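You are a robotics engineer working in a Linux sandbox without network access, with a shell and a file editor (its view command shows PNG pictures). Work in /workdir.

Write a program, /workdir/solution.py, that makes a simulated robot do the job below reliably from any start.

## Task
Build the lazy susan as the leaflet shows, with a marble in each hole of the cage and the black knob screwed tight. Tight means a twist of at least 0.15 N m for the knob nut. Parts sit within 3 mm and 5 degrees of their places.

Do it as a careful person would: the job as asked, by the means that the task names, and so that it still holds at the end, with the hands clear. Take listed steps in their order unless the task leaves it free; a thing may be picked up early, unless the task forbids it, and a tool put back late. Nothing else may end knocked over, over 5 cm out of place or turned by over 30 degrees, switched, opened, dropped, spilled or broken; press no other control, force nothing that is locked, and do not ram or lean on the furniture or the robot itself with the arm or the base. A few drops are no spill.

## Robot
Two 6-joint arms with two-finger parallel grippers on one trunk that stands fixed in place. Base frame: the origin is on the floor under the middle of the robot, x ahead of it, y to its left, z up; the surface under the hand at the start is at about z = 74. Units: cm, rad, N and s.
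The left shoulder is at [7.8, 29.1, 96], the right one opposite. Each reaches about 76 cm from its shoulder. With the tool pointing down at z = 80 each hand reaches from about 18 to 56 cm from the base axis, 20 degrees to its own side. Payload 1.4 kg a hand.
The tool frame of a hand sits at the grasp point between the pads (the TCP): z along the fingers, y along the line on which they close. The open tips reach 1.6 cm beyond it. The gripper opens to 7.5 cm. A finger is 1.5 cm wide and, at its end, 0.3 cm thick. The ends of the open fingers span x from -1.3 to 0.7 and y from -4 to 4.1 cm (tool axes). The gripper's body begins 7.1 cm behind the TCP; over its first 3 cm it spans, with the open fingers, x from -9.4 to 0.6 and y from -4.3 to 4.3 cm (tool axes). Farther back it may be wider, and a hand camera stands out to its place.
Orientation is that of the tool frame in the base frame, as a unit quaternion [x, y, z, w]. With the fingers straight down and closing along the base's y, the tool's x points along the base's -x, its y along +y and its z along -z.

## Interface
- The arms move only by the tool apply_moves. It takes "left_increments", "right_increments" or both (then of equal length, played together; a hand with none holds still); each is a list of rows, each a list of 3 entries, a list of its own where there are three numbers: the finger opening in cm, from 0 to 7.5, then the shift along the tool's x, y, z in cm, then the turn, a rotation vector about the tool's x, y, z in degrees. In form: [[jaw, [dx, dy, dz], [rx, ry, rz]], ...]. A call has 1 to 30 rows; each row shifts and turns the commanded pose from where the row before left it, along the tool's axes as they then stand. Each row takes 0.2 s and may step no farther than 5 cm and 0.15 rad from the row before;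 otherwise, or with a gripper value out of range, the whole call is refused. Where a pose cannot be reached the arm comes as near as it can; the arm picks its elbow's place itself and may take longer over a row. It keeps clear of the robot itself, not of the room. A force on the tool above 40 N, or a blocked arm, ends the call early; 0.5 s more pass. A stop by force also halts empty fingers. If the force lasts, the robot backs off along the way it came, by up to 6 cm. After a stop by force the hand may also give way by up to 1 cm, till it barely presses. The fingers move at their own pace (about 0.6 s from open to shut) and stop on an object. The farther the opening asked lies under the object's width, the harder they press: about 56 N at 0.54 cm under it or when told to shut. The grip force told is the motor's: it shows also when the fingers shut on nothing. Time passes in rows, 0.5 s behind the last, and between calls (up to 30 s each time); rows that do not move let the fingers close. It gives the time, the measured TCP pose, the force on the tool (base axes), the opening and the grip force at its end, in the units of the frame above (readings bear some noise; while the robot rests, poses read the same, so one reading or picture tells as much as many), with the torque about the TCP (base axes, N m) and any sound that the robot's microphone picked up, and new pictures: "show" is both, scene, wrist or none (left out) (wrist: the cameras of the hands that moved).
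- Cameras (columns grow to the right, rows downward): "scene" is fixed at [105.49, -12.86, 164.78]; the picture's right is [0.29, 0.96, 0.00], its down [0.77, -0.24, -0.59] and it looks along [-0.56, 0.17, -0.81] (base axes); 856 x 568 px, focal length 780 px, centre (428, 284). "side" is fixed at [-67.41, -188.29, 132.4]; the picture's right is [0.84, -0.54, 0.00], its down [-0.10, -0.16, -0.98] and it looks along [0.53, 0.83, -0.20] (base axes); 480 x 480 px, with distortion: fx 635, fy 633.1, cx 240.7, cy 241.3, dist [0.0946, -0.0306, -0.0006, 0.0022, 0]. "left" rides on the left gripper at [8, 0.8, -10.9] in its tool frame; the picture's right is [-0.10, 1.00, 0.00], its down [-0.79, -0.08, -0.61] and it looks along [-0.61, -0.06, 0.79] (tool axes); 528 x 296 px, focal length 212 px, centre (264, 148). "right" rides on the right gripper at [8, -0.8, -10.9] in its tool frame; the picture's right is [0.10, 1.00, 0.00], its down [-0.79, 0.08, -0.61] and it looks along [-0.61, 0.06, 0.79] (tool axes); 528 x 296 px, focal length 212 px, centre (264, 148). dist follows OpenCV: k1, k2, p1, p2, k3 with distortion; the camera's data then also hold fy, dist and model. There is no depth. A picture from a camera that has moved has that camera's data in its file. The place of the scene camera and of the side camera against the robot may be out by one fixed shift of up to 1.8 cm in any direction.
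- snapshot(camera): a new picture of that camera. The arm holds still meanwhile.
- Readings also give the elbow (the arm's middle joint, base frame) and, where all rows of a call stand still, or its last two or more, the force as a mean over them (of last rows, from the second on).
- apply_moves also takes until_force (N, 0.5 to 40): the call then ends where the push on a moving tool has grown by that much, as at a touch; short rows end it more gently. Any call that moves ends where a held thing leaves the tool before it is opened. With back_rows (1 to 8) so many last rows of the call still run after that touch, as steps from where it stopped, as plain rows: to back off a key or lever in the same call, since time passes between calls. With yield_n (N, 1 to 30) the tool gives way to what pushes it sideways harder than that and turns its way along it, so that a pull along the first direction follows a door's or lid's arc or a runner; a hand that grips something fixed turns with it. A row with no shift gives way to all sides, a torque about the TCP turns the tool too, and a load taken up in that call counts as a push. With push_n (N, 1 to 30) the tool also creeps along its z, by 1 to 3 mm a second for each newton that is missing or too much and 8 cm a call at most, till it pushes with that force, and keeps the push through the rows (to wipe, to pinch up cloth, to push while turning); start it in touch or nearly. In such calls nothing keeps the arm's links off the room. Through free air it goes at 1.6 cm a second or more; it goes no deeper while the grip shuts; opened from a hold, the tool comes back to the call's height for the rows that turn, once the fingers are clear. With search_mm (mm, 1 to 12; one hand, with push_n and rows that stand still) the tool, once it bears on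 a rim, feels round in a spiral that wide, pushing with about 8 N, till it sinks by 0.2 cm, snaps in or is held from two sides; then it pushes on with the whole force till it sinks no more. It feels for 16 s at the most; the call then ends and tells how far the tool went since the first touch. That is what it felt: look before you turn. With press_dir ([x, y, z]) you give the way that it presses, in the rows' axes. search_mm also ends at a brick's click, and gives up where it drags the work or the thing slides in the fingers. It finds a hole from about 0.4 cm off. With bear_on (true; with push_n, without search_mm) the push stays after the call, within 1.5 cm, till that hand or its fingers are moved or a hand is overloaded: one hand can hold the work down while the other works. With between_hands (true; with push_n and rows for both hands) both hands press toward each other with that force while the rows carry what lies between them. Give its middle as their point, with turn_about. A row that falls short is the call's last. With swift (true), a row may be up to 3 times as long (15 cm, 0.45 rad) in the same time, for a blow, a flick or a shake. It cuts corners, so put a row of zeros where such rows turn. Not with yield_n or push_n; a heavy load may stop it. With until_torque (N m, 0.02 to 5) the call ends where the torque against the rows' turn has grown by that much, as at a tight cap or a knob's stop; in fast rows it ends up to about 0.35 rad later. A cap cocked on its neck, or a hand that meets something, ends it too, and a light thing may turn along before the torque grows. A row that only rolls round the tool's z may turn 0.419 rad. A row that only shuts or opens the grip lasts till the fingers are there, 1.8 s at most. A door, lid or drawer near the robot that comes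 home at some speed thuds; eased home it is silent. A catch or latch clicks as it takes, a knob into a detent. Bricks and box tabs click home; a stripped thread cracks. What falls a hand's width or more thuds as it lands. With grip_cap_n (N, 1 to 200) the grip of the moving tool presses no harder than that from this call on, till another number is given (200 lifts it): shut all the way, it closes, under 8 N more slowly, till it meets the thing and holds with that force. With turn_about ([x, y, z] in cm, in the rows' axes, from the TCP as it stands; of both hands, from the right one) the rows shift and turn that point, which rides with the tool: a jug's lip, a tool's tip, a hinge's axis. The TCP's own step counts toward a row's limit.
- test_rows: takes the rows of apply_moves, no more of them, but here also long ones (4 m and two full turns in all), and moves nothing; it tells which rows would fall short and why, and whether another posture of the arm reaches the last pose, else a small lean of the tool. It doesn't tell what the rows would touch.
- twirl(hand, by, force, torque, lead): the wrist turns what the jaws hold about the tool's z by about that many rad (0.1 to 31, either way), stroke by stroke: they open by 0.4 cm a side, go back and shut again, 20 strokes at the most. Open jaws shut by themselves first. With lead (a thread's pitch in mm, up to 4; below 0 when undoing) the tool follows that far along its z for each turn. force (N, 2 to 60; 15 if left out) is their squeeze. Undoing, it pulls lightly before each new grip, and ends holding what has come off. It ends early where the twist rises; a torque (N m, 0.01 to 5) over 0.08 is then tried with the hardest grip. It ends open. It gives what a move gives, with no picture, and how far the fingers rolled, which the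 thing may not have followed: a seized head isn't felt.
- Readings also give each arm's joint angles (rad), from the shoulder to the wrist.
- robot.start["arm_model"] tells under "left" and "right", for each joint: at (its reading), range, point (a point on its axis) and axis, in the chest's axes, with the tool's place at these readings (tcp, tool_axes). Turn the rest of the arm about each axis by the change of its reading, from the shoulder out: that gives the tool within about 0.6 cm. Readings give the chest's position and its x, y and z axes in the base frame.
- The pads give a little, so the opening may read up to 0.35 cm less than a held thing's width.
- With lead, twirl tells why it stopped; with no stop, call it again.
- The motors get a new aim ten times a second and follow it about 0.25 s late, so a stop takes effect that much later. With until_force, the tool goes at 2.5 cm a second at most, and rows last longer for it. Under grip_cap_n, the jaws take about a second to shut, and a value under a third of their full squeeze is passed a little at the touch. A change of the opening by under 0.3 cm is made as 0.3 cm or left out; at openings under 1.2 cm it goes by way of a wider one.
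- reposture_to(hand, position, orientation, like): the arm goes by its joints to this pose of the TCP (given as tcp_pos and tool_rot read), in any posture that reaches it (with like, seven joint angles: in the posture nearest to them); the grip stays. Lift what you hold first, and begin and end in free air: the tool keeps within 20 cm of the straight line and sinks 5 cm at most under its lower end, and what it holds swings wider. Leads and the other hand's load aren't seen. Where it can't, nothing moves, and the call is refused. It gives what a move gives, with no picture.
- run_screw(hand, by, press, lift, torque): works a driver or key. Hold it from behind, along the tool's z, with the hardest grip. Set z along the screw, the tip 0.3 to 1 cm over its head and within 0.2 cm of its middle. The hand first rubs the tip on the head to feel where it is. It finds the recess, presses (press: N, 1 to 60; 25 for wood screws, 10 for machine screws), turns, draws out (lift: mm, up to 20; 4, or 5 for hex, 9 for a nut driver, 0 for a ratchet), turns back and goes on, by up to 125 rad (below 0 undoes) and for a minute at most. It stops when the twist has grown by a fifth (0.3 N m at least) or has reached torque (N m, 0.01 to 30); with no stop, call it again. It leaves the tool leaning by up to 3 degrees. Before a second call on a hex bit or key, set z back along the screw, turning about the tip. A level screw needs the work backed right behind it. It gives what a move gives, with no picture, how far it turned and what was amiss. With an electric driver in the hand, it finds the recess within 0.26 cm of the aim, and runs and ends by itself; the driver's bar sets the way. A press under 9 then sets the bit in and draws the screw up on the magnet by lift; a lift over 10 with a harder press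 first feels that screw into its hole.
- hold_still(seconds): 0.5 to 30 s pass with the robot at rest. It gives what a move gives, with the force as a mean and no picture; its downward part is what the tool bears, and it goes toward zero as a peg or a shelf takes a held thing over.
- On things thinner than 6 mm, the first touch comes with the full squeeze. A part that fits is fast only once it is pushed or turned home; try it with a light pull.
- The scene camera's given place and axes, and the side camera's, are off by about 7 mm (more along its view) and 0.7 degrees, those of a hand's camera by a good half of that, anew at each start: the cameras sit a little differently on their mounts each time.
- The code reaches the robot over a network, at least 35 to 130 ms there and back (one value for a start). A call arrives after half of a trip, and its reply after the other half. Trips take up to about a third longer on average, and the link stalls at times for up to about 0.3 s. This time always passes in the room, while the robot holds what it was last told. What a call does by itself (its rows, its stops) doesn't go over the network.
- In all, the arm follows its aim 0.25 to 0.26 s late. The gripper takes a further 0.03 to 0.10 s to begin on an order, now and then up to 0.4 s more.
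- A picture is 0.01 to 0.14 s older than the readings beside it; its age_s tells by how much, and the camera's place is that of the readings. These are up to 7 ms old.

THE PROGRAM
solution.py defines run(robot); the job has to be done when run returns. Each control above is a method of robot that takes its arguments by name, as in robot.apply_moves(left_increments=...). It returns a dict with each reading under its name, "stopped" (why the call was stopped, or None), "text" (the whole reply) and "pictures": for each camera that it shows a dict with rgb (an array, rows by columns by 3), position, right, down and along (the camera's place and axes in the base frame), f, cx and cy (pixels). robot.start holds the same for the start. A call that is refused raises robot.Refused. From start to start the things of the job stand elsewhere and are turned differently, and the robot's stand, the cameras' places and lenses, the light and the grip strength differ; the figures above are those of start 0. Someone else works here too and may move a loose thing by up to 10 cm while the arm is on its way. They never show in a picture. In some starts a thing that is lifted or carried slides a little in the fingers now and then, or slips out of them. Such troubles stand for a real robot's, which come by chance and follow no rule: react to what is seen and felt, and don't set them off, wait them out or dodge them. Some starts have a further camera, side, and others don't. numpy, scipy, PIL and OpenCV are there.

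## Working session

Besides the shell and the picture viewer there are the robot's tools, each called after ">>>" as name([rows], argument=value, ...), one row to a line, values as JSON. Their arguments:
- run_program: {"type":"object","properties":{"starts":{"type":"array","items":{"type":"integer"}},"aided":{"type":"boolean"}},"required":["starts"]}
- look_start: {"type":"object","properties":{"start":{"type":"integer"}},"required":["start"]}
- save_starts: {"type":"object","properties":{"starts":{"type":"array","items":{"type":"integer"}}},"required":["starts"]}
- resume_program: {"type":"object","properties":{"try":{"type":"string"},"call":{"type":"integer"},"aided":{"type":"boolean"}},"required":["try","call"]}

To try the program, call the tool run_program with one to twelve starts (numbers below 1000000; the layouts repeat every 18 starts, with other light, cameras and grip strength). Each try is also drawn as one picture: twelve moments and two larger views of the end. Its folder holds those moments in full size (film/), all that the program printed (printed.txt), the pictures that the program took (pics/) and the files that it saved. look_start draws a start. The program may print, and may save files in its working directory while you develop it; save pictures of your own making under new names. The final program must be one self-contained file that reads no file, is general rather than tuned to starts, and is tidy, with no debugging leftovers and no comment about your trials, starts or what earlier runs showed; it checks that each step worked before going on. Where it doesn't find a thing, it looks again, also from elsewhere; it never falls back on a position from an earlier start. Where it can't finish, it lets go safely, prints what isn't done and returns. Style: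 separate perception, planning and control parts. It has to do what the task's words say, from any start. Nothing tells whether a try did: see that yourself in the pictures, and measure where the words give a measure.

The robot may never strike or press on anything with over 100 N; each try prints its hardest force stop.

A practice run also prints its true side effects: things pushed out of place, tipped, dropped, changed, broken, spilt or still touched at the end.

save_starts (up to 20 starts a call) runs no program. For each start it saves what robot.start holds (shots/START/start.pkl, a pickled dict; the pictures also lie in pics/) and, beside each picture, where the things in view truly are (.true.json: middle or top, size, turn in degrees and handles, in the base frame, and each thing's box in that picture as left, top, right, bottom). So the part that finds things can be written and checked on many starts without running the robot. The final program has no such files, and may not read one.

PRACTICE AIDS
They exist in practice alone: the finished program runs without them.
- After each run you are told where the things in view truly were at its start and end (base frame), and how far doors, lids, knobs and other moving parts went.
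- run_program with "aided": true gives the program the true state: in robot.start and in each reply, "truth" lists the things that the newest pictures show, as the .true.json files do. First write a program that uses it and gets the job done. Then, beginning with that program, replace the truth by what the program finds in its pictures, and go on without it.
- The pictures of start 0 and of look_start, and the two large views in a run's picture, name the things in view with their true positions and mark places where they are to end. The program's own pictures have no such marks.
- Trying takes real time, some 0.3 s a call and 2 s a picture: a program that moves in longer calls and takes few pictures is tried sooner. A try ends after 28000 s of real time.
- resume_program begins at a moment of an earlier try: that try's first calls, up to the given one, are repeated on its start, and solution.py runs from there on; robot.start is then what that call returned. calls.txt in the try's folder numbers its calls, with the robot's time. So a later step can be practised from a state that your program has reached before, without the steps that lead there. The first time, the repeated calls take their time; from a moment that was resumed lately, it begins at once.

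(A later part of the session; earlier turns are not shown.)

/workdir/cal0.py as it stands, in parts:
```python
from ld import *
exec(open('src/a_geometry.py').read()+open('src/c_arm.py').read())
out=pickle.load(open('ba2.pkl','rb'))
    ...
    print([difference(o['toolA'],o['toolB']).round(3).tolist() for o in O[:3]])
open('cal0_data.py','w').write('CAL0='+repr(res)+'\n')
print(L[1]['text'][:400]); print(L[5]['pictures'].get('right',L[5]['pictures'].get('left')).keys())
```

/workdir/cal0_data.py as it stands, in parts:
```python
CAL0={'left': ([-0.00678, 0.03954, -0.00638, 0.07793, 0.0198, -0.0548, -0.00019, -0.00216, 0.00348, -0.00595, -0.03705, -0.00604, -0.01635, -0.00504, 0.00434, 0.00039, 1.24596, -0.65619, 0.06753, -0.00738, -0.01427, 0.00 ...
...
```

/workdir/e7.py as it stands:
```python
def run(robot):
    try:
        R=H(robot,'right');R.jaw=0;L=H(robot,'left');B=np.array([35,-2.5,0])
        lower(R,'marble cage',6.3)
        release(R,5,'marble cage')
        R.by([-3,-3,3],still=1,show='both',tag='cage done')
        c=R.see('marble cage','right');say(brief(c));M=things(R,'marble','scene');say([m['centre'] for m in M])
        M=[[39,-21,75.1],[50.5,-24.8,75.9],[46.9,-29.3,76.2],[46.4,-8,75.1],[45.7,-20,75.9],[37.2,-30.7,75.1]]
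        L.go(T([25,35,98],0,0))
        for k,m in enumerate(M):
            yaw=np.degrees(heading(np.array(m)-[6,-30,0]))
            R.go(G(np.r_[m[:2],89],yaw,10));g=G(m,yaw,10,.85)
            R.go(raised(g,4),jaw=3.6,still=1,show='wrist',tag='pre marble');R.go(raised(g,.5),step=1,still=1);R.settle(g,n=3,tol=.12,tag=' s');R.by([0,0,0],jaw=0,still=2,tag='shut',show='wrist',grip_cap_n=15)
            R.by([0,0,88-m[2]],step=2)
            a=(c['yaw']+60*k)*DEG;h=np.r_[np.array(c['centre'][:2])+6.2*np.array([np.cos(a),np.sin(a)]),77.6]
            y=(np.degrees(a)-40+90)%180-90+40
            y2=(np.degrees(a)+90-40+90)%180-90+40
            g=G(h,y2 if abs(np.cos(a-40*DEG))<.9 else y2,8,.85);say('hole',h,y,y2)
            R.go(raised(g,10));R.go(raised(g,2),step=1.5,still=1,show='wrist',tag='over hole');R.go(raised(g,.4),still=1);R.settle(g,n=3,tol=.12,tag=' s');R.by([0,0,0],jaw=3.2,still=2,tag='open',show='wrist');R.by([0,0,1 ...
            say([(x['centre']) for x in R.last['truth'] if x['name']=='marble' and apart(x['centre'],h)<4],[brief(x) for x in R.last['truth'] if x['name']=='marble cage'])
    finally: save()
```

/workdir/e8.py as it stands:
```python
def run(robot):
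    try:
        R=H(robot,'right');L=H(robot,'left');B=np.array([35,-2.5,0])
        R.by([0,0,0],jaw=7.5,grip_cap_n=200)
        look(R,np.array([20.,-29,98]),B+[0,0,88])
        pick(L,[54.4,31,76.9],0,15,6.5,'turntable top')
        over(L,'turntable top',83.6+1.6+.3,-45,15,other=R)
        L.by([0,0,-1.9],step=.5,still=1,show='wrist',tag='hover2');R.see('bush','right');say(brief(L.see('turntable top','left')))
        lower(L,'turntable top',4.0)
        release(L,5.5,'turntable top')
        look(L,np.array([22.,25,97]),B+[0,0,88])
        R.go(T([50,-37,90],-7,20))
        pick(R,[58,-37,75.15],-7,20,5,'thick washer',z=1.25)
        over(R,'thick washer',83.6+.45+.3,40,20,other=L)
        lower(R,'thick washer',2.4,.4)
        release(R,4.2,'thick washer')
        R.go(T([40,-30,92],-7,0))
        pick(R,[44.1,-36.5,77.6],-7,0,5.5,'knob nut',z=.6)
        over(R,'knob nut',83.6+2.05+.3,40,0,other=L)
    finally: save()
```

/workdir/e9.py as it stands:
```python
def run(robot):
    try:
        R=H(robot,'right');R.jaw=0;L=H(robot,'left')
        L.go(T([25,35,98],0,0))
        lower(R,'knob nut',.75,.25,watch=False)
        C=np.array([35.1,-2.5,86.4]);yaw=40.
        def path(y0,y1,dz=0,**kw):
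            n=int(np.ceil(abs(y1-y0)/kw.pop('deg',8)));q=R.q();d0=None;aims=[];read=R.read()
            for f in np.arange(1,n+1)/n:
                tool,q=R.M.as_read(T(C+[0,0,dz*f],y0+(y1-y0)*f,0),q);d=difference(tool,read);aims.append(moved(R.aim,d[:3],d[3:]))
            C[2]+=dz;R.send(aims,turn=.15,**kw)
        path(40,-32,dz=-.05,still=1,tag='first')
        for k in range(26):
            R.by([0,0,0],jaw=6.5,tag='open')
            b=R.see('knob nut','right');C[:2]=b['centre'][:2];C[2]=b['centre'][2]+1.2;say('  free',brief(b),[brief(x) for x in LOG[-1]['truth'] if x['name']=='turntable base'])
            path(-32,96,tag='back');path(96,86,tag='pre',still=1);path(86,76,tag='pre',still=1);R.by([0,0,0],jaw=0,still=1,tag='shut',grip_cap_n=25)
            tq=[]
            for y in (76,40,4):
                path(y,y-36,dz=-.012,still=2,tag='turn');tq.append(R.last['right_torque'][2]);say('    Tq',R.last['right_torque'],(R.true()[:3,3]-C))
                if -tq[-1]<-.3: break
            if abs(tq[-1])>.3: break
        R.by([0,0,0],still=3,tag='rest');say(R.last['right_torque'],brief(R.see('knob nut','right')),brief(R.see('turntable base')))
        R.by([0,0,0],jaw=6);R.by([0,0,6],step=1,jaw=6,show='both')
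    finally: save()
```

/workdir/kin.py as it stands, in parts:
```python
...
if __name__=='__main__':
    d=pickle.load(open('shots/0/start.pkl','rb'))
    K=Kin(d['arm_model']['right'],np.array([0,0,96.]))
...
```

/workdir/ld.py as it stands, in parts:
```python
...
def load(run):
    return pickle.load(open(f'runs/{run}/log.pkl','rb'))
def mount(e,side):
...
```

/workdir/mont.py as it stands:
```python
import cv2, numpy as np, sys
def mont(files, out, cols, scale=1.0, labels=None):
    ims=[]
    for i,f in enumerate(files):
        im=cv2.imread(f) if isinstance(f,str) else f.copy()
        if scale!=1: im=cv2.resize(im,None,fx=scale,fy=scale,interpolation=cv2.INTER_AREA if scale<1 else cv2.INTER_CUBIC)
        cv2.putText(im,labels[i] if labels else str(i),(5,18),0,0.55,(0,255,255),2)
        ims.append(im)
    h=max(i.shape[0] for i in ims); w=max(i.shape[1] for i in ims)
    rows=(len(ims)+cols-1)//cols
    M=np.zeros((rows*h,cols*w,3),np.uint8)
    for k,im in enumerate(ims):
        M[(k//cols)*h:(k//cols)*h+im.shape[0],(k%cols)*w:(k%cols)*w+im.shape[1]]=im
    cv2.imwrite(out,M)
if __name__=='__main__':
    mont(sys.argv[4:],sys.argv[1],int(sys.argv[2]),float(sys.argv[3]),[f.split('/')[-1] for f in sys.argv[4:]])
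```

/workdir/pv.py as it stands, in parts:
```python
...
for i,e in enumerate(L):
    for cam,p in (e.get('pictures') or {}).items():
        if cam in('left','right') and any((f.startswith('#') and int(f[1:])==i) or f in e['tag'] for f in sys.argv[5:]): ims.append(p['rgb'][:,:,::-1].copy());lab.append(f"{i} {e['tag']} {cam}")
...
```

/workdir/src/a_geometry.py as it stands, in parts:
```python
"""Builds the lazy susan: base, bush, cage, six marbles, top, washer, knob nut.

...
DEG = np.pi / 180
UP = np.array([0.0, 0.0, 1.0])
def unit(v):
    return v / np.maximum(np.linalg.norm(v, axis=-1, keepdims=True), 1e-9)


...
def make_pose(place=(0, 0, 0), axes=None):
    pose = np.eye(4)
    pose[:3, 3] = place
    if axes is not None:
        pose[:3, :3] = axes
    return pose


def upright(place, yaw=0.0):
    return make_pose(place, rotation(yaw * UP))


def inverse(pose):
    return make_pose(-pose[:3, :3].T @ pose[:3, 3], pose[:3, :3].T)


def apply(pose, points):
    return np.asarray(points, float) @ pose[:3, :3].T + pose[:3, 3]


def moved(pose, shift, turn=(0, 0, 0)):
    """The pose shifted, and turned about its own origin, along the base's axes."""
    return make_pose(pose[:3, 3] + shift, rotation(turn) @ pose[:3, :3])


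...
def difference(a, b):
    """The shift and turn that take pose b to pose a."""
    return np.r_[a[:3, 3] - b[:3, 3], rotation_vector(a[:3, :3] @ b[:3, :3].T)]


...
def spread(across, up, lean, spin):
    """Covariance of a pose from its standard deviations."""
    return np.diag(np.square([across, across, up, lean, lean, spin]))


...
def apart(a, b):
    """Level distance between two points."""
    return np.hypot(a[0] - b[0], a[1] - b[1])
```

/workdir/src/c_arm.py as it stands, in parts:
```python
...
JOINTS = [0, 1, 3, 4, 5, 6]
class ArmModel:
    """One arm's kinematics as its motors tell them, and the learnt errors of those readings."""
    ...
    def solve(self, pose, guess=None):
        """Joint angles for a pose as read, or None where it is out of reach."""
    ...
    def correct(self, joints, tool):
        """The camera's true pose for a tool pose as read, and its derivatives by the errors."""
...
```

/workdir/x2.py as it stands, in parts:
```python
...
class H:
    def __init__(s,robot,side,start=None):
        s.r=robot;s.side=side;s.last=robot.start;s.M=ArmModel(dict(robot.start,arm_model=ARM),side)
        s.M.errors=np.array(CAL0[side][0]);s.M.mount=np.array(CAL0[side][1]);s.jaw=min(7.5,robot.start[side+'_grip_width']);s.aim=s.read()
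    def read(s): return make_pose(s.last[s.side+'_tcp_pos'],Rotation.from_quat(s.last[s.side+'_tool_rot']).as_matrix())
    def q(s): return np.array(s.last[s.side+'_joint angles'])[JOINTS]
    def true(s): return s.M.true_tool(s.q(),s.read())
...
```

View /workdir/v/a.png

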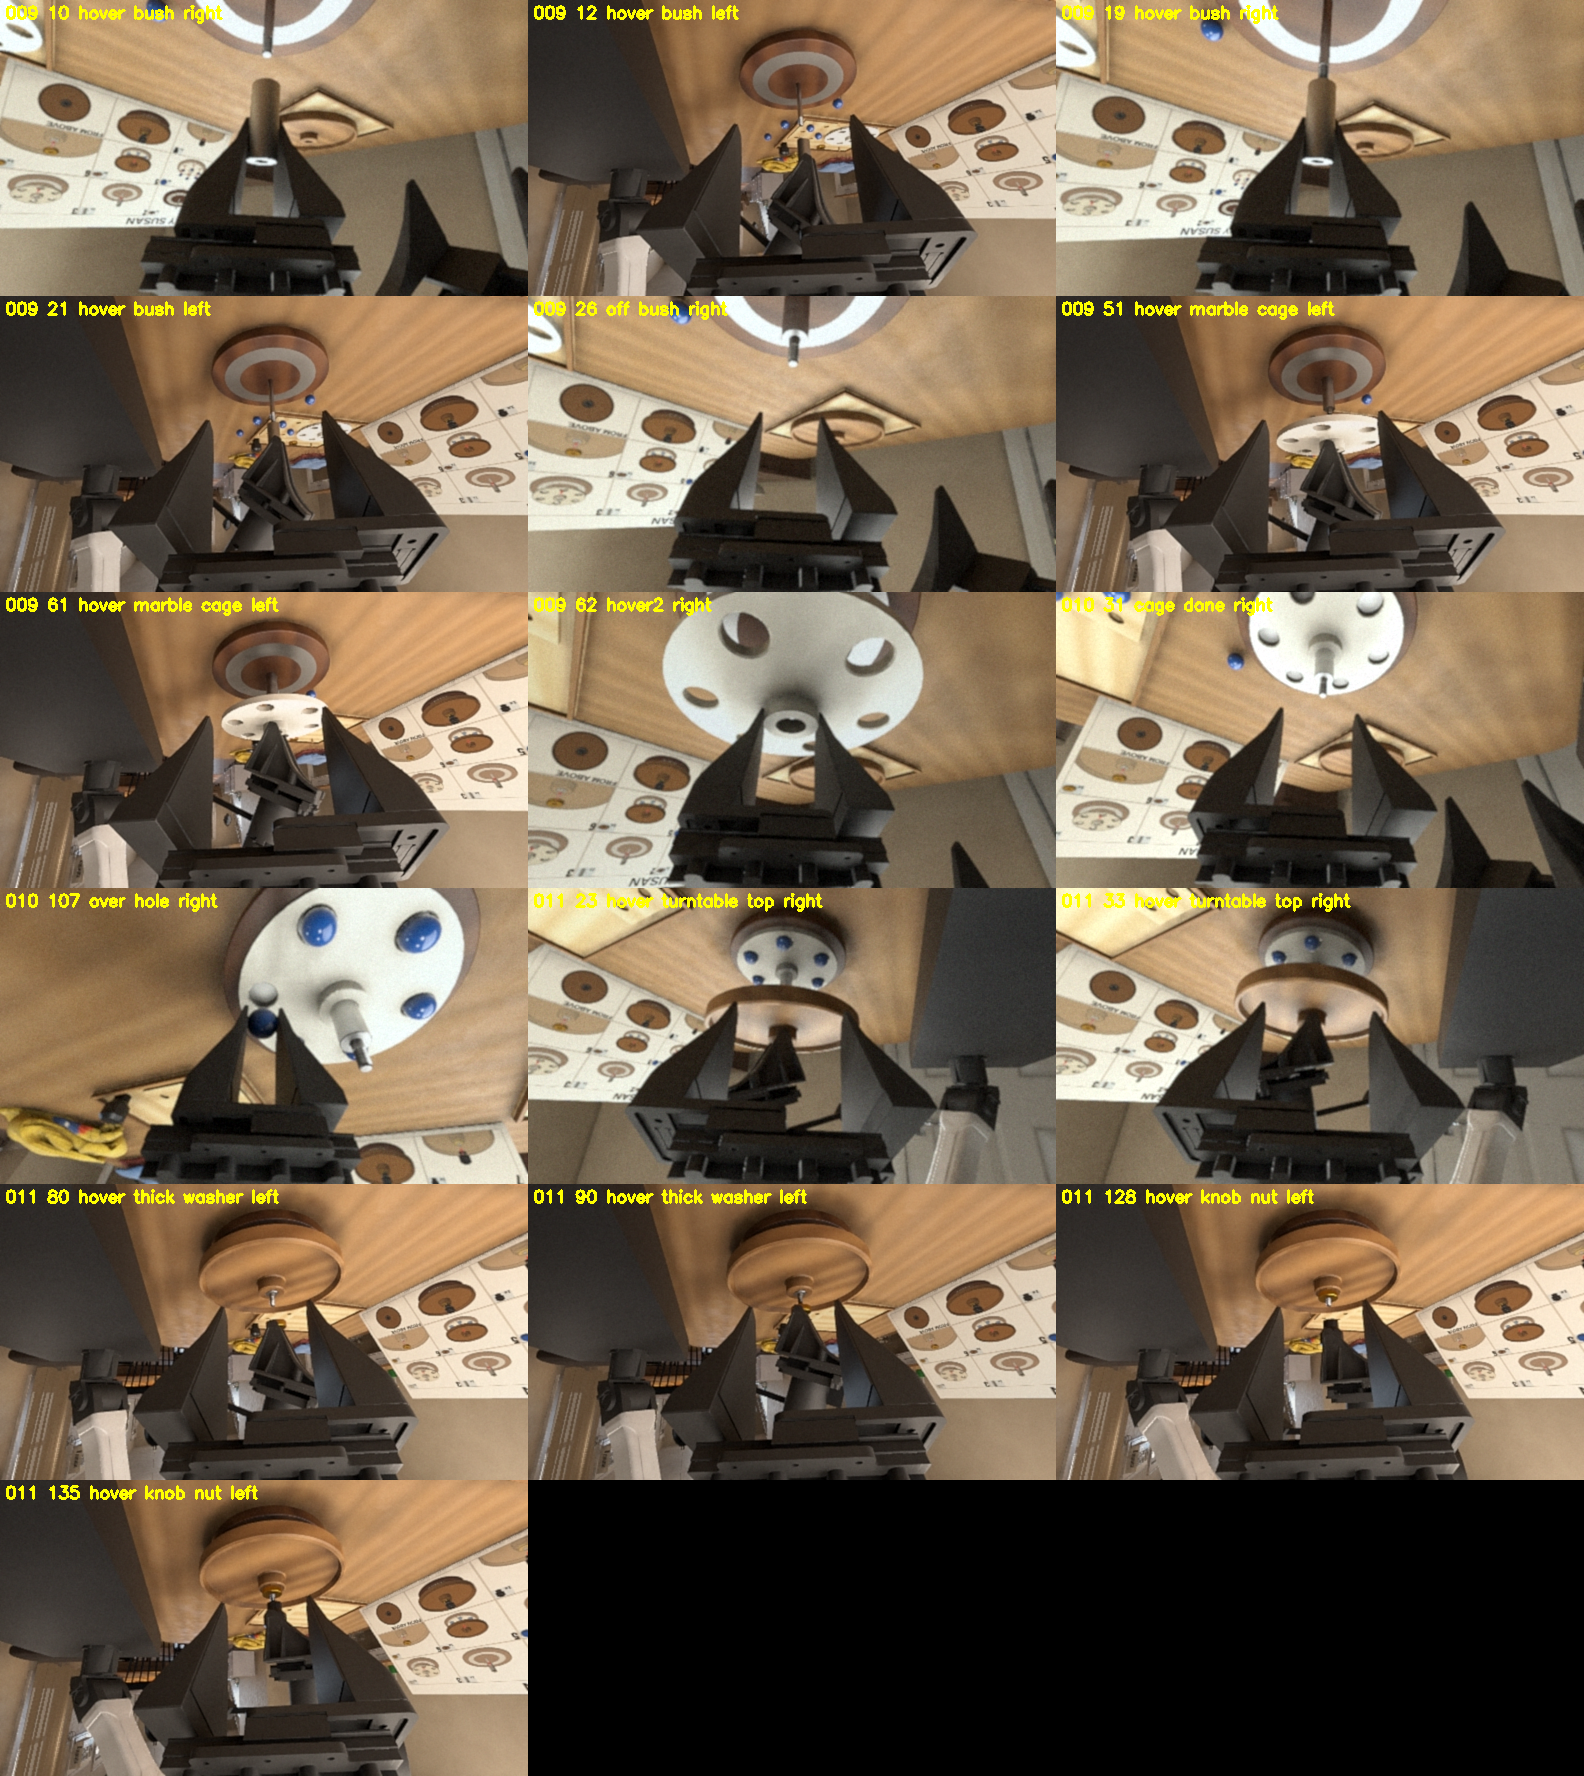

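```bash
cd /workdir
cat > src/b_parts.py <<'EOF'
# ---------------------------------------------------------------- part models

TABLE_Z = 74.0

# How the colour changes across an edge, outward from the part's axis (weights of log R, G, B).
ANY = (0.0, 0.0, 0.0)
BRIGHTER, DARKER = (0.4, 0.4, 0.2), (-0.4, -0.4, -0.2)
BLUER, REDDER = (-0.8, 0.0, 0.8), (0.8, 0.0, -0.8)
WHITER, WOODIER = (-0.5, 0.1, 0.8), (0.5, -0.1, -0.8)

Solid = namedtuple("Solid", "inner outer low high")
# A ring's `near` tone holds on the half toward the eye; None stands for an edge too faint to use.
Ring = namedtuple("Ring", "radius z near far at", defaults=[(0, 0)])
Wall = namedtuple("Wall", "radius low high tone")
Ball = namedtuple("Ball", "radius z tone at", defaults=[(0, 0)])
Outline = namedtuple("Outline", "points tangents outward tones groups")


def subset(outline, keep):
    return Outline(*(field[keep] for field in outline))


def hidden(points, eye, solids):
    """Which points the solids, all about the z axis, hide from the eye."""
    covered, ray = np.zeros(len(points), bool), eye - points
    climb = np.where(abs(ray[:, 2]) < 1e-6, 1e-6, ray[:, 2])
    nearest = -(points * ray)[:, :2].sum(1) / np.maximum((ray[:, :2] ** 2).sum(1), 1e-9)
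    for solid in solids:
        ends = np.array([solid.low + 0.03 - points[:, 2], solid.high - 0.03 - points[:, 2]]) / climb
        enter, leave = np.maximum(ends.min(0), 0), np.minimum(ends.max(0), 1)
        along = np.array([enter, leave, np.clip(nearest, enter, np.maximum(enter, leave))])
        radii = np.linalg.norm(points[:, :2] + along[..., None] * ray[:, :2], axis=-1)
        covered |= (leave > enter) & (radii[2] < solid.outer - 0.03) & (radii.max(0) > solid.inner + 0.03)
    return covered


def circle(first, second, radius, spacing):
    """Unit vectors outward from and along a circle, about `spacing` apart."""
    count = int(np.clip(2 * np.pi * radius / spacing, 10, 120))
    angles = (np.arange(count)[:, None] + 0.5) * 2 * np.pi / count
    return np.cos(angles) * first + np.sin(angles) * second, np.cos(angles) * second - np.sin(angles) * first


def trace(feature, eye, spacing):
    """Points, tangents, outward directions and tones of one feature as seen from the eye."""
    if isinstance(feature, Wall):
        toward, distance = unit(eye * [1, 1, 0]), max(np.hypot(*eye[:2]), 1.01 * feature.radius)
        ahead = feature.radius / distance
        length = (feature.high - feature.low) * distance / np.linalg.norm(eye)
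        count = int(np.clip(length / spacing, 2, 30))
        sides = np.repeat([[-1.0], [1.0]], count, 0)
        outward = ahead * toward + sides * np.sqrt(1 - ahead ** 2) * np.cross(UP, toward)
        heights = np.tile(np.linspace(feature.low, feature.high, count + 2)[1:-1], 2)
        points = feature.radius * outward + heights[:, None] * UP
        return points, np.tile(UP, (2 * count, 1)), outward, np.tile(feature.tone, (2 * count, 1))
    centre = np.r_[feature.at, feature.z]
    toward = unit(eye - centre)
    side = unit(np.cross(UP, toward + 1e-6))
    if isinstance(feature, Ball):
        outward, tangents = circle(side, np.cross(toward, side), feature.radius, spacing)
        ahead = feature.radius / np.linalg.norm(eye - centre)
        points = centre + feature.radius * (ahead * toward + np.sqrt(1 - ahead ** 2) * outward)
        return points, tangents, outward, np.tile(feature.tone, (len(points), 1))
    outward, tangents = circle(side, np.cross(UP, side), feature.radius, spacing)
    points = centre + feature.radius * outward
    near = (outward * (eye - points)).sum(1) > 0
    keep = np.where(near, feature.near is not None, feature.far is not None)
    tones = np.where(near[:, None], feature.near or ANY, feature.far or ANY)
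    return points[keep], tangents[keep], outward[keep], tones[keep]


class Shape:
    """A body of revolution about its z axis, with the origin under its foot."""

    def __init__(self, name, solids, features):
        self.name, self.solids, self.features = name, solids, features
        self.radius = max(solid.outer for solid in solids)
        self.height = max(solid.high for solid in solids)

    def outline(self, eye, spacing):
        """The edges that can be seen from the eye, in the shape's own frame."""
        traces = [trace(feature, eye, spacing) for feature in self.features]
        groups = np.repeat(np.arange(len(traces)), [len(t[0]) for t in traces])
        outline = Outline(*(np.concatenate(field) for field in zip(*traces)), groups)
        return subset(outline, ~hidden(outline.points, eye, self.solids))

    def lifted(self, rise, at=(0, 0)):
        """The same shape standing `rise` higher; off the axis it hides nothing."""
        def lift(item):
            heights = {key: getattr(item, key) + rise for key in ("z", "low", "high") if key in item._fields}
            return item._replace(**heights, **({"at": tuple(at)} if any(at) else {}))
        solids = [Solid(0, 0, 0, 0)] if any(at) else [lift(solid) for solid in self.solids]
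        return Shape(self.name, solids, [lift(feature) for feature in self.features])

    def carrying(self, other):
        return Shape(self.name, self.solids + other.solids, self.features + other.features)


HOLES = [6.2 * np.array([np.cos(k * np.pi / 3), np.sin(k * np.pi / 3)]) for k in range(6)]

BASE = Shape("base", [Solid(0, 9.5, 0, 2.0), Solid(0, 0.4, 2.0, 9.6)],
             [Ring(5.0, 2.0, WHITER, WHITER), Ring(7.4, 2.0, WOODIER, WOODIER), Ring(9.5, 2.0, None, ANY),
              Ring(9.5, 0, BRIGHTER, None)])
BUSH = Shape("bush", [Solid(0.45, 1.0, 0, 5.5)],
             [Ring(0.45, 5.5, BRIGHTER, BRIGHTER), Ring(1.0, 5.5, WOODIER, WOODIER), Wall(1.0, 0, 5.5, ANY),
              Ring(1.0, 0, ANY, None)])
CAGE = Shape("cage", [Solid(1.05, 8.1, 0, 0.8), Solid(1.05, 1.9, 0.8, 2.0)],
             [Ring(8.1, 0.8, DARKER, WOODIER), Ring(1.05, 2.0, BRIGHTER, BRIGHTER)]
             + [Ring(1.16, 0.8, BRIGHTER, BRIGHTER, tuple(hole)) for hole in HOLES])
MARBLE = Shape("marble", [Solid(0, 0.7, 0.4, 1.8)], [Ball(1.1, 1.1, REDDER)])
TOP = Shape("top", [Solid(1.05, 11.3, 0, 1.2), Solid(10.5, 11.3, 1.2, 2.5), Solid(1.05, 2.2, 1.2, 3.2)],
            [Ring(1.05, 3.2, BRIGHTER, BRIGHTER), Ring(11.3, 2.5, DARKER, ANY), Ring(10.5, 2.5, None, BRIGHTER),
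             Ring(10.5, 1.2, None, DARKER), Ring(2.2, 3.2, DARKER, None), Ring(2.2, 1.2, BRIGHTER, None)])
WASHER = Shape("washer", [Solid(0.45, 1.6, 0, 0.9)],
               [Ring(0.45, 0.9, BRIGHTER, BRIGHTER), Ring(1.6, 0.9, None, ANY), Ring(1.6, 0, BLUER, None)])
KNOB = Shape("knob", [Solid(0, 1.0, 0, 1.9), Solid(0, 1.75, 1.9, 4.1)],
             [Ring(1.75, 4.1, None, BRIGHTER), Wall(1.75, 1.9, 4.1, BRIGHTER), Ring(1.75, 1.9, BRIGHTER, None),
              Wall(1.0, 0, 1.9, BRIGHTER), Ring(1.0, 0, BRIGHTER, None)])

# A finger's corners in the tool frame, with y counted outward from its pad.
FINGER = np.array([[-4.61, 0, -4.43], [-1.18, 0, 0.7], [-0.27, 0, 1.52], [0.46, 0, 1.58], [0.65, 0.24, 1.44],
                   [0.66, 0.5, -0.04], [0.69, 0.72, -1.35], [0.71, 1.83, -4.03], [0.7, 3.6, -6.0],
                   [-4.6, 3.6, -7.0], [-4.6, 0, -7.0], [0.7, 0, -7.0]])


class Fingers:
    """The outline of a hand's own two fingers in its camera, in the tool frame."""

    # Two corners, the direction away from the finger, and how many points lie between.
    EDGES = [(0, 1, (-1, 0, 0.6), 14), (1, 2, (-1, 0, 0.8), 3), (3, 4, (0, 0, 1), 3), (4, 5, (0, 1, 0), 8),
             (5, 6, (0, 1, 0), 8), (6, 7, (0, 1, 0), 10)]

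    def __init__(self, opening):
        self.corners = [(FINGER + [0, opening / 2, 0]) * [1, side, 1] for side in (-1, 1)]

    def outline(self, eye, spacing):
        rows = [(corners[a] + (k + 0.5) / count * (corners[b] - corners[a]), unit(corners[b] - corners[a]),
                 np.multiply(away, [1, side, 1]), BRIGHTER, 0)
                for side, corners in zip((-1, 1), self.corners)
                for a, b, away, count in self.EDGES for k in range(count)]
        return Outline(*(np.array(field) for field in zip(*rows)))


EOF
cat > src/d_perception.py <<'EOF'
# ---------------------------------------------------------------- perception

GAMMA = 2.2
# A fitted pose; `support` is the share of the edges in view that the picture bears out.
Fit = namedtuple("Fit", "pose covariance information support count")


class View:
    """A picture, the pose of its camera, and the fingers that hide part of it."""

    def __init__(self, picture, camera, tool=None, opening=0.0):
        self.light = cv2.GaussianBlur((picture["rgb"].astype("f4") / 255) ** GAMMA, (0, 0), 0.6)
        self.camera, self.eye, self.tool, self.opening = camera, camera[:3, 3], tool, opening
        self.focal, self.centre = picture["f"], np.array([picture["cx"], picture["cy"]]) - 0.5
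        self.size = np.array(self.light.shape[1::-1])
        self.gradients = {}
        self.cover = np.zeros(self.light.shape[:2], np.uint8)
        if tool is not None:
            rack = [[x, y, -7.0] for x in (-9.4, 0.6) for y in (-4.6, 4.6)]
            for corners, label in zip([*Fingers(opening).corners, rack], (1, 1, 2)):
                hull = cv2.convexHull(np.int32(np.round(self.project(apply(tool, corners)))))
                cv2.fillPoly(self.cover, [hull], label)
            self.cover = cv2.dilate(self.cover, np.ones((7, 7), np.uint8))

    def project(self, points):
        local = (points - self.eye) @ self.camera[:3, :3]
        return self.focal * local[..., :2] / np.maximum(local[..., 2:], 0.5) + self.centre

    def pixel_size(self, point):
        return max((point - self.eye) @ self.camera[:3, 2], 5.0) / self.focal

    def cells(self, pixels):
        column, row = np.moveaxis(np.clip(np.round(pixels), 0, self.size - 1).astype(int), -1, 0)
        return row, column

    def inside(self, pixels, margin=3):
        return ((pixels >= margin) & (pixels < self.size - margin)).all(-1)

    def edges(self, shape, pose, spacing=2.5, blockers=(), covered=False):
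        """A shape's outline in the base frame, with its pixels and their normals."""
        size = self.pixel_size(pose[:3, 3])
        local = shape.outline(apply(inverse(pose), self.eye), spacing * size)
        turn = pose[:3, :3].T
        outline = Outline(apply(pose, local.points), local.tangents @ turn, local.outward @ turn, *local[3:])
        pixels = self.project(outline.points)
        keep = np.ones(len(pixels), bool) if covered else self.shows(outline, pixels)
        for other, other_pose in blockers:
            back = inverse(other_pose)
            grown = [Solid(0, s.outer + 2 * size, s.low - size, s.high + size) for s in other.solids]
            keep &= ~hidden(apply(back, outline.points), apply(back, self.eye), grown)
        outline, pixels = subset(outline, keep), pixels[keep]
        normals = unit(self.project(outline.points + 0.01 * outline.tangents) - pixels)[:, ::-1] * [1, -1]
        away = self.project(outline.points + 0.01 * outline.outward) - pixels
        return outline, pixels, normals * np.where((away * normals).sum(1) < 0, -1, 1)[:, None]

    def shows(self, outline, pixels):
        """Which edge points are in the picture; one between the fingers has them as its dark ground."""
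        cover = self.cover[self.cells(pixels)]
        free = cover == 0
        if self.tool is not None:
            between = abs(apply(inverse(self.tool), outline.points)[:, 1]) < self.opening / 2 + 0.15
            free |= (cover == 1) & between & (outline.tones.sum(1) < -0.1)
        return free & self.inside(pixels)

    def gradient(self, blur):
        """Steps of log colour along the columns and the rows, nought where the hand covers the picture."""
        if blur not in self.gradients:
            smooth = cv2.GaussianBlur(np.log(self.light + 0.01), (0, 0), blur) * (blur + 0.7)
            steps = np.stack([cv2.Sobel(smooth, -1, 1, 0), cv2.Sobel(smooth, -1, 0, 1)], 2) / 4
            self.gradients[blur] = steps * (self.cover == 0)[..., None, None]
        return self.gradients[blur]

    def find_edges(self, pixels, normals, tones, reach):
        """For each pixel, the offset along its normal of the likeliest edge, and that edge's contrast."""
        offsets = np.arange(-reach - 1, reach + 1.01, 0.5)
        line = pixels[:, None] + offsets[:, None] * normals[:, None]
        beside = normals[:, None, ::-1] * [1, -1]
        profile = sum(cv2.remap(self.light, (line + k * beside).astype("f4"), None, cv2.INTER_CUBIC,
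                                borderMode=cv2.BORDER_REPLICATE) for k in (-1, 0, 1)) / 3
        steps = (profile[:, 2:] - profile[:, :-2]) / (abs(profile.mean(1, keepdims=True)) + 0.01)
        response = np.where(tones.any(1)[:, None], (steps * tones[:, None]).sum(-1),
                            0.55 * np.linalg.norm(steps, axis=-1))
        before, middle, after = response[:, :-2], response[:, 1:-1], response[:, 2:]
        offsets = offsets[2:-2]
        liking = np.sqrt(np.maximum(middle, 0)) * np.exp(-0.5 * (offsets / reach) ** 2)
        liking *= (middle >= before) & (middle > after)
        best = np.arange(len(pixels)), liking.argmax(1)
        bend = np.minimum(before[best] - 2 * middle[best] + after[best], -1e-6)
        between = np.clip(0.25 * (before[best] - after[best]) / bend, -0.5, 0.5)
        return offsets[best[1]] + between, np.where(liking[best] > 0, middle[best], 0)


def match(view, shape, pose, shifts, blur, blockers=()):
    """How well the picture shows the shape at each of these small shifts of a pose (-1 to 1)."""
    outline, _, normals = view.edges(shape, pose, 2 * blur + 1, blockers, covered=True)
    if len(normals) < 6:
        return np.zeros(len(shifts))
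    pixels = view.project(outline.points + shifts[:, None])
    cells = view.cells(pixels)
    steps, shown = view.gradient(blur)[cells], view.inside(pixels) & (view.cover[cells] == 0)
    signed = outline.tones.any(1)
    steps = np.einsum("knac,nc->kna", steps, np.where(signed[:, None], outline.tones, BRIGHTER))
    across, along = (steps * normals).sum(-1), (steps * normals[:, ::-1] * [1, -1]).sum(-1)
    strength = np.where(signed, across, abs(across)) - abs(along)
    weights = shown / np.sqrt(np.bincount(outline.groups))[outline.groups]
    whole = np.sqrt(np.bincount(outline.groups)).sum()
    return (weights * strength / (abs(strength) + 0.12)).sum(1) / np.maximum(weights.sum(1), 0.55 * whole)


def grid(*spans):
    """All sums of steps along the given (direction, reach, step) spans."""
    shifts = np.zeros((1, 3))
    for direction, reach, step in spans:
        count = np.round(reach / step)
        line = np.arange(-count, count + 1)[:, None] * step * np.asarray(direction)
        shifts = (shifts[:, None] + line).reshape(-1, 3)
    return shifts


def refine(view, shape, pose, prior, covariance, blockers=(), reaches=(3, 2, 1.5, 1.5)):
    """Pulls a pose onto the picture's edges, weighed against a prior pose with this covariance."""
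    known, information, support, count = np.linalg.inv(covariance), np.zeros((6, 6)), 0.0, 0
    for reach in reaches:
        outline, pixels, normals = view.edges(shape, pose, blockers=blockers)
        count = len(pixels)
        if count < 6:
            return Fit(pose, covariance, np.zeros((6, 6)), 0.0, count)
        misses, contrasts = view.find_edges(pixels, normals, outline.tones, reach)
        local = (outline.points - view.eye) @ view.camera[:3, :3]
        by_point = np.c_[normals, -(normals * local[:, :2]).sum(1) / local[:, 2]] @ view.camera[:3, :3].T
        by_point *= view.focal / local[:, 2:]
        # Each feature's edge may also lie a little inward or outward as a whole.
        members = np.eye(outline.groups.max() + 1)[outline.groups]
        slope = np.c_[by_point, np.cross(outline.points - pose[:3, 3], by_point), members]
        held = np.eye(slope.shape[1]) / 0.15 ** 2
        held[:6, :6] = known
        pull = np.r_[known @ difference(prior, pose), np.zeros(members.shape[1])]
        trust, left = contrasts ** 2 / (contrasts ** 2 + 0.08 ** 2) / 0.4 ** 2, misses
        for width in (reach, 0.5 * reach, 0.3 * reach):
            weighted = slope.T * trust / (1 + (left / width) ** 2)
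            normal = weighted @ slope + held
            step = np.linalg.solve(normal, weighted @ misses + pull)
            left = misses - slope @ step
        pose = moved(pose, step[:3], step[3:6])
        information = np.linalg.inv(np.linalg.inv(normal)[:6, :6]) - known
        shares = 1 / np.sqrt(members.sum(0))[outline.groups]
        support = np.average((abs(left) < 0.8) * np.minimum(contrasts / 0.08, 1), weights=shares)
    return Fit(pose, np.linalg.inv(information + known), information, support, count)


def locate(view, shape, prior, covariance, blockers=()):
    """Looks for a shape wherever the prior's covariance lets it be, and fits it there."""
    middle = apply(prior, [0, 0, shape.height / 2])
    size, sight = view.pixel_size(middle), unit(middle - view.eye)
    variances, directions = np.linalg.eigh(covariance[:3, :3])
    spans, blur = [], 1.0 if shape.radius < 15 * size or variances[2] < (6 * size) ** 2 else 2.0
    for sigma, direction in zip(np.sqrt(variances), directions.T):
        in_picture = np.linalg.norm(np.cross(direction, sight)) + shape.radius / (size * view.focal)
        spans.append((direction, 2.5 * sigma, 1.5 * blur * size / min(in_picture, 1.0)))
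    shifts = grid(*spans)
    distances = np.einsum("ka,ab,kb->k", shifts, np.linalg.inv(covariance[:3, :3]), shifts)
    shifts, distances = shifts[distances < 9], distances[distances < 9]
    scores = np.concatenate([match(view, shape, prior, chunk, blur, blockers)
                             for chunk in np.array_split(shifts, len(shifts) // 2000 + 1)]) - 0.005 * distances
    start = moved(prior, shifts[scores.argmax()])
    return refine(view, shape, start, prior, covariance, blockers, (2 + 1.5 * blur, 3, 2, 1.5, 1.5))


EOF
cat > t_lib.py <<'EOF'
import pickle,glob,time
exec(''.join(open(f).read() for f in ['src/a_geometry.py','src/b_parts.py','src/c_arm.py','src/d_perception.py']))
exec(open('cal0_data.py').read())
from mont import mont
np.set_printoptions(precision=2,suppress=True,linewidth=200)
def load(run): return pickle.load(open(f'runs/{run}/log.pkl','rb'))
S0=pickle.load(open('shots/0/start.pkl','rb'))
MODELS={}
for side in CAL0:
    M=MODELS[side]=ArmModel(S0,side);M.errors=np.array(CAL0[side][0]);M.mount=np.array(CAL0[side][1])
def readpose(e,side): return make_pose(e[side+'_tcp_pos'],Rotation.from_quat(e[side+'_tool_rot']).as_matrix())
def view0(e,side,pic=None):
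    M=MODELS[side];cam=M.correct(np.array(e[side+'_joint angles'])[JOINTS],readpose(e,side))[0]
    pic=pic or e['pictures'][side];v=View(pic,cam,cam@inverse(M.mount),e[side+'_grip_width']);v.raw=pic['rgb'];return v
NAMES={'turntable base':BASE,'bush':BUSH,'marble cage':CAGE,'marble':MARBLE,'turntable top':TOP,'thick washer':WASHER,'knob nut':KNOB}
def truepose(t):
    return upright(np.array(t['centre'])-[0,0,t['size'][2]/2],t['yaw']*DEG)
def draw(v,shape,pose,zoom=None,half=None,blockers=(),w=400):
    o,px,n=v.edges(shape,pose,blockers=blockers)
    c=v.project(apply(pose,[0,0,shape.height/2]));half=half or max(22,1.25*max(shape.radius,shape.height/2)/v.pixel_size(pose[:3,3]));half=min(half,230);z=w/2/half
    A=np.array([[z,0,w/2-z*c[0]],[0,z,w*.4-z*c[1]]])
    im=cv2.warpAffine(v.raw[:,:,::-1],A,(w,int(w*.8)),flags=cv2.INTER_CUBIC)
    cov=cv2.warpAffine(v.cover,A,(w,int(w*.8)),flags=cv2.INTER_NEAREST);im[cv2.Canny(cov*100,10,20)>0]=(255,120,0)
    if len(px):
        off,con=v.find_edges(px,n,o.tones,1.5)
        for p,f,k in zip(px,off,con): cv2.circle(im,tuple(np.int32(np.round(A@np.r_[p,1]))),1,(0,255,0) if abs(f)<.8 and k>.05 else (0,0,255),-1)
    return im
EOF
cat > t1.py <<'EOF'
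from t_lib import *
ims=[];lab=[]
for run,items in (('009_start0',[('hover bush','bush'),('hover bush','turntable base'),('near marble cage','marble cage'),('hover2','marble cage'),('pre marble cage','bush')]),('006_start0',[('at','bush')]),('010_start0',[('pre marble','marble'),('cage done','marble cage')]),
   ('011_start0',[('near turntable top','turntable top'),('hover2','turntable top'),('off turntable top','turntable top'),('near thick washer','thick washer'),('hover thick washer','thick washer'),('near knob nut','knob nut'),('hover knob nut','knob nut'),('pre knob nut','knob nut')])):
    L=load(run)
    for tag,name in items:
        e=[e for e in L if e['tag']==tag][0];v=view0(e,e['side']);ts=[t for t in e['truth'] if t['name']==name]
        if not ts: continue
        t=min(ts,key=lambda t:apart(t['centre'],v.tool[:3,3]));P=truepose(t);t0=time.time()
        f=locate(v,NAMES[name],P,spread(.4,.3,1.5*DEG,2*DEG))
        print(tag,name,round(f.support,2),f.count,difference(f.pose,P)[:3],difference(f.pose,P)[3:]/DEG,np.sqrt(np.diag(f.covariance))[:3],round(time.time()-t0,2))
        ims.append(draw(v,NAMES[name],f.pose));lab.append(tag)
mont(ims,'v/a.png',4,1,lab)
EOF
python3 t1.py
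```

```text
hover bush bush 0.97 87 [ 0.11  0.05 -0.01] [ 0.61 -0.43  0.  ] [0.03 0.02 0.02] 0.09
hover bush turntable base 0.98 133 [ 0.09  0.02 -0.14] [-0.12  0.52 -0.  ] [0.05 0.05 0.05] 0.21
near marble cage marble cage 0.87 313 [0.03 0.08 0.1 ] [-0.34 -0.55  0.05] [0.01 0.   0.01] 0.23
hover2 marble cage 0.76 298 [ 0.09 -0.07 -0.07] [-0.45  0.35  0.38] [0.   0.   0.01] 0.26
pre marble cage bush 0.0 0 [0. 0. 0.] [0. 0. 0.] [0.4 0.4 0.3] 0.3
at bush 0.96 119 [0.08 0.06 0.35] [-0.4  -0.27 -0.  ] [0.04 0.01 0.02] 0.05
pre marble marble 1.0 30 [ 0.4   0.3  -0.42] [-0.08  0.11 -0.  ] [0.11 0.05 0.16] 0.02
cage done marble cage 0.88 240 [ 0.05 -0.08 -0.16] [-0.58  0.23  0.43] [0.01 0.01 0.02] 0.07
near turntable top turntable top 0.68 283 [-0.17  0.22 -0.19] [0.24 0.47 0.  ] [0.01 0.   0.01] 0.34
hover2 turntable top 0.6 281 [-0.25 -0.65  0.  ] [-0.1   0.17  0.  ] [0.01 0.01 0.01] 0.38
off turntable top turntable top 0.66 276 [-0.27 -0.52  0.09] [ 0.08 -0.12 -0.  ] [0.01 0.01 0.02] 0.15
near thick washer thick washer 1.0 66 [ 0.25 -0.03  0.03] [0.01 0.48 0.  ] [0.07 0.01 0.06] 0.03
hover thick washer thick washer 1.0 51 [ 0.21  0.09 -0.14] [-0.5   0.16 -0.  ] [0.07 0.07 0.07] 0.04
near knob nut knob nut 0.8 61 [ 0.22  0.03 -0.63] [-0.24 -0.18  0.  ] [0.04 0.03 0.07] 0.03
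hover knob nut knob nut 0.59 43 [-0.08 -0.17  0.26] [1.03 1.88 0.  ] [0.03 0.03 0.06] 0.04
pre knob nut knob nut 0.93 43 [ 0.24 -0.13 -0.7 ] [-0.63 -1.46 -0.  ] [0.07 0.04 0.13] 0.01
```

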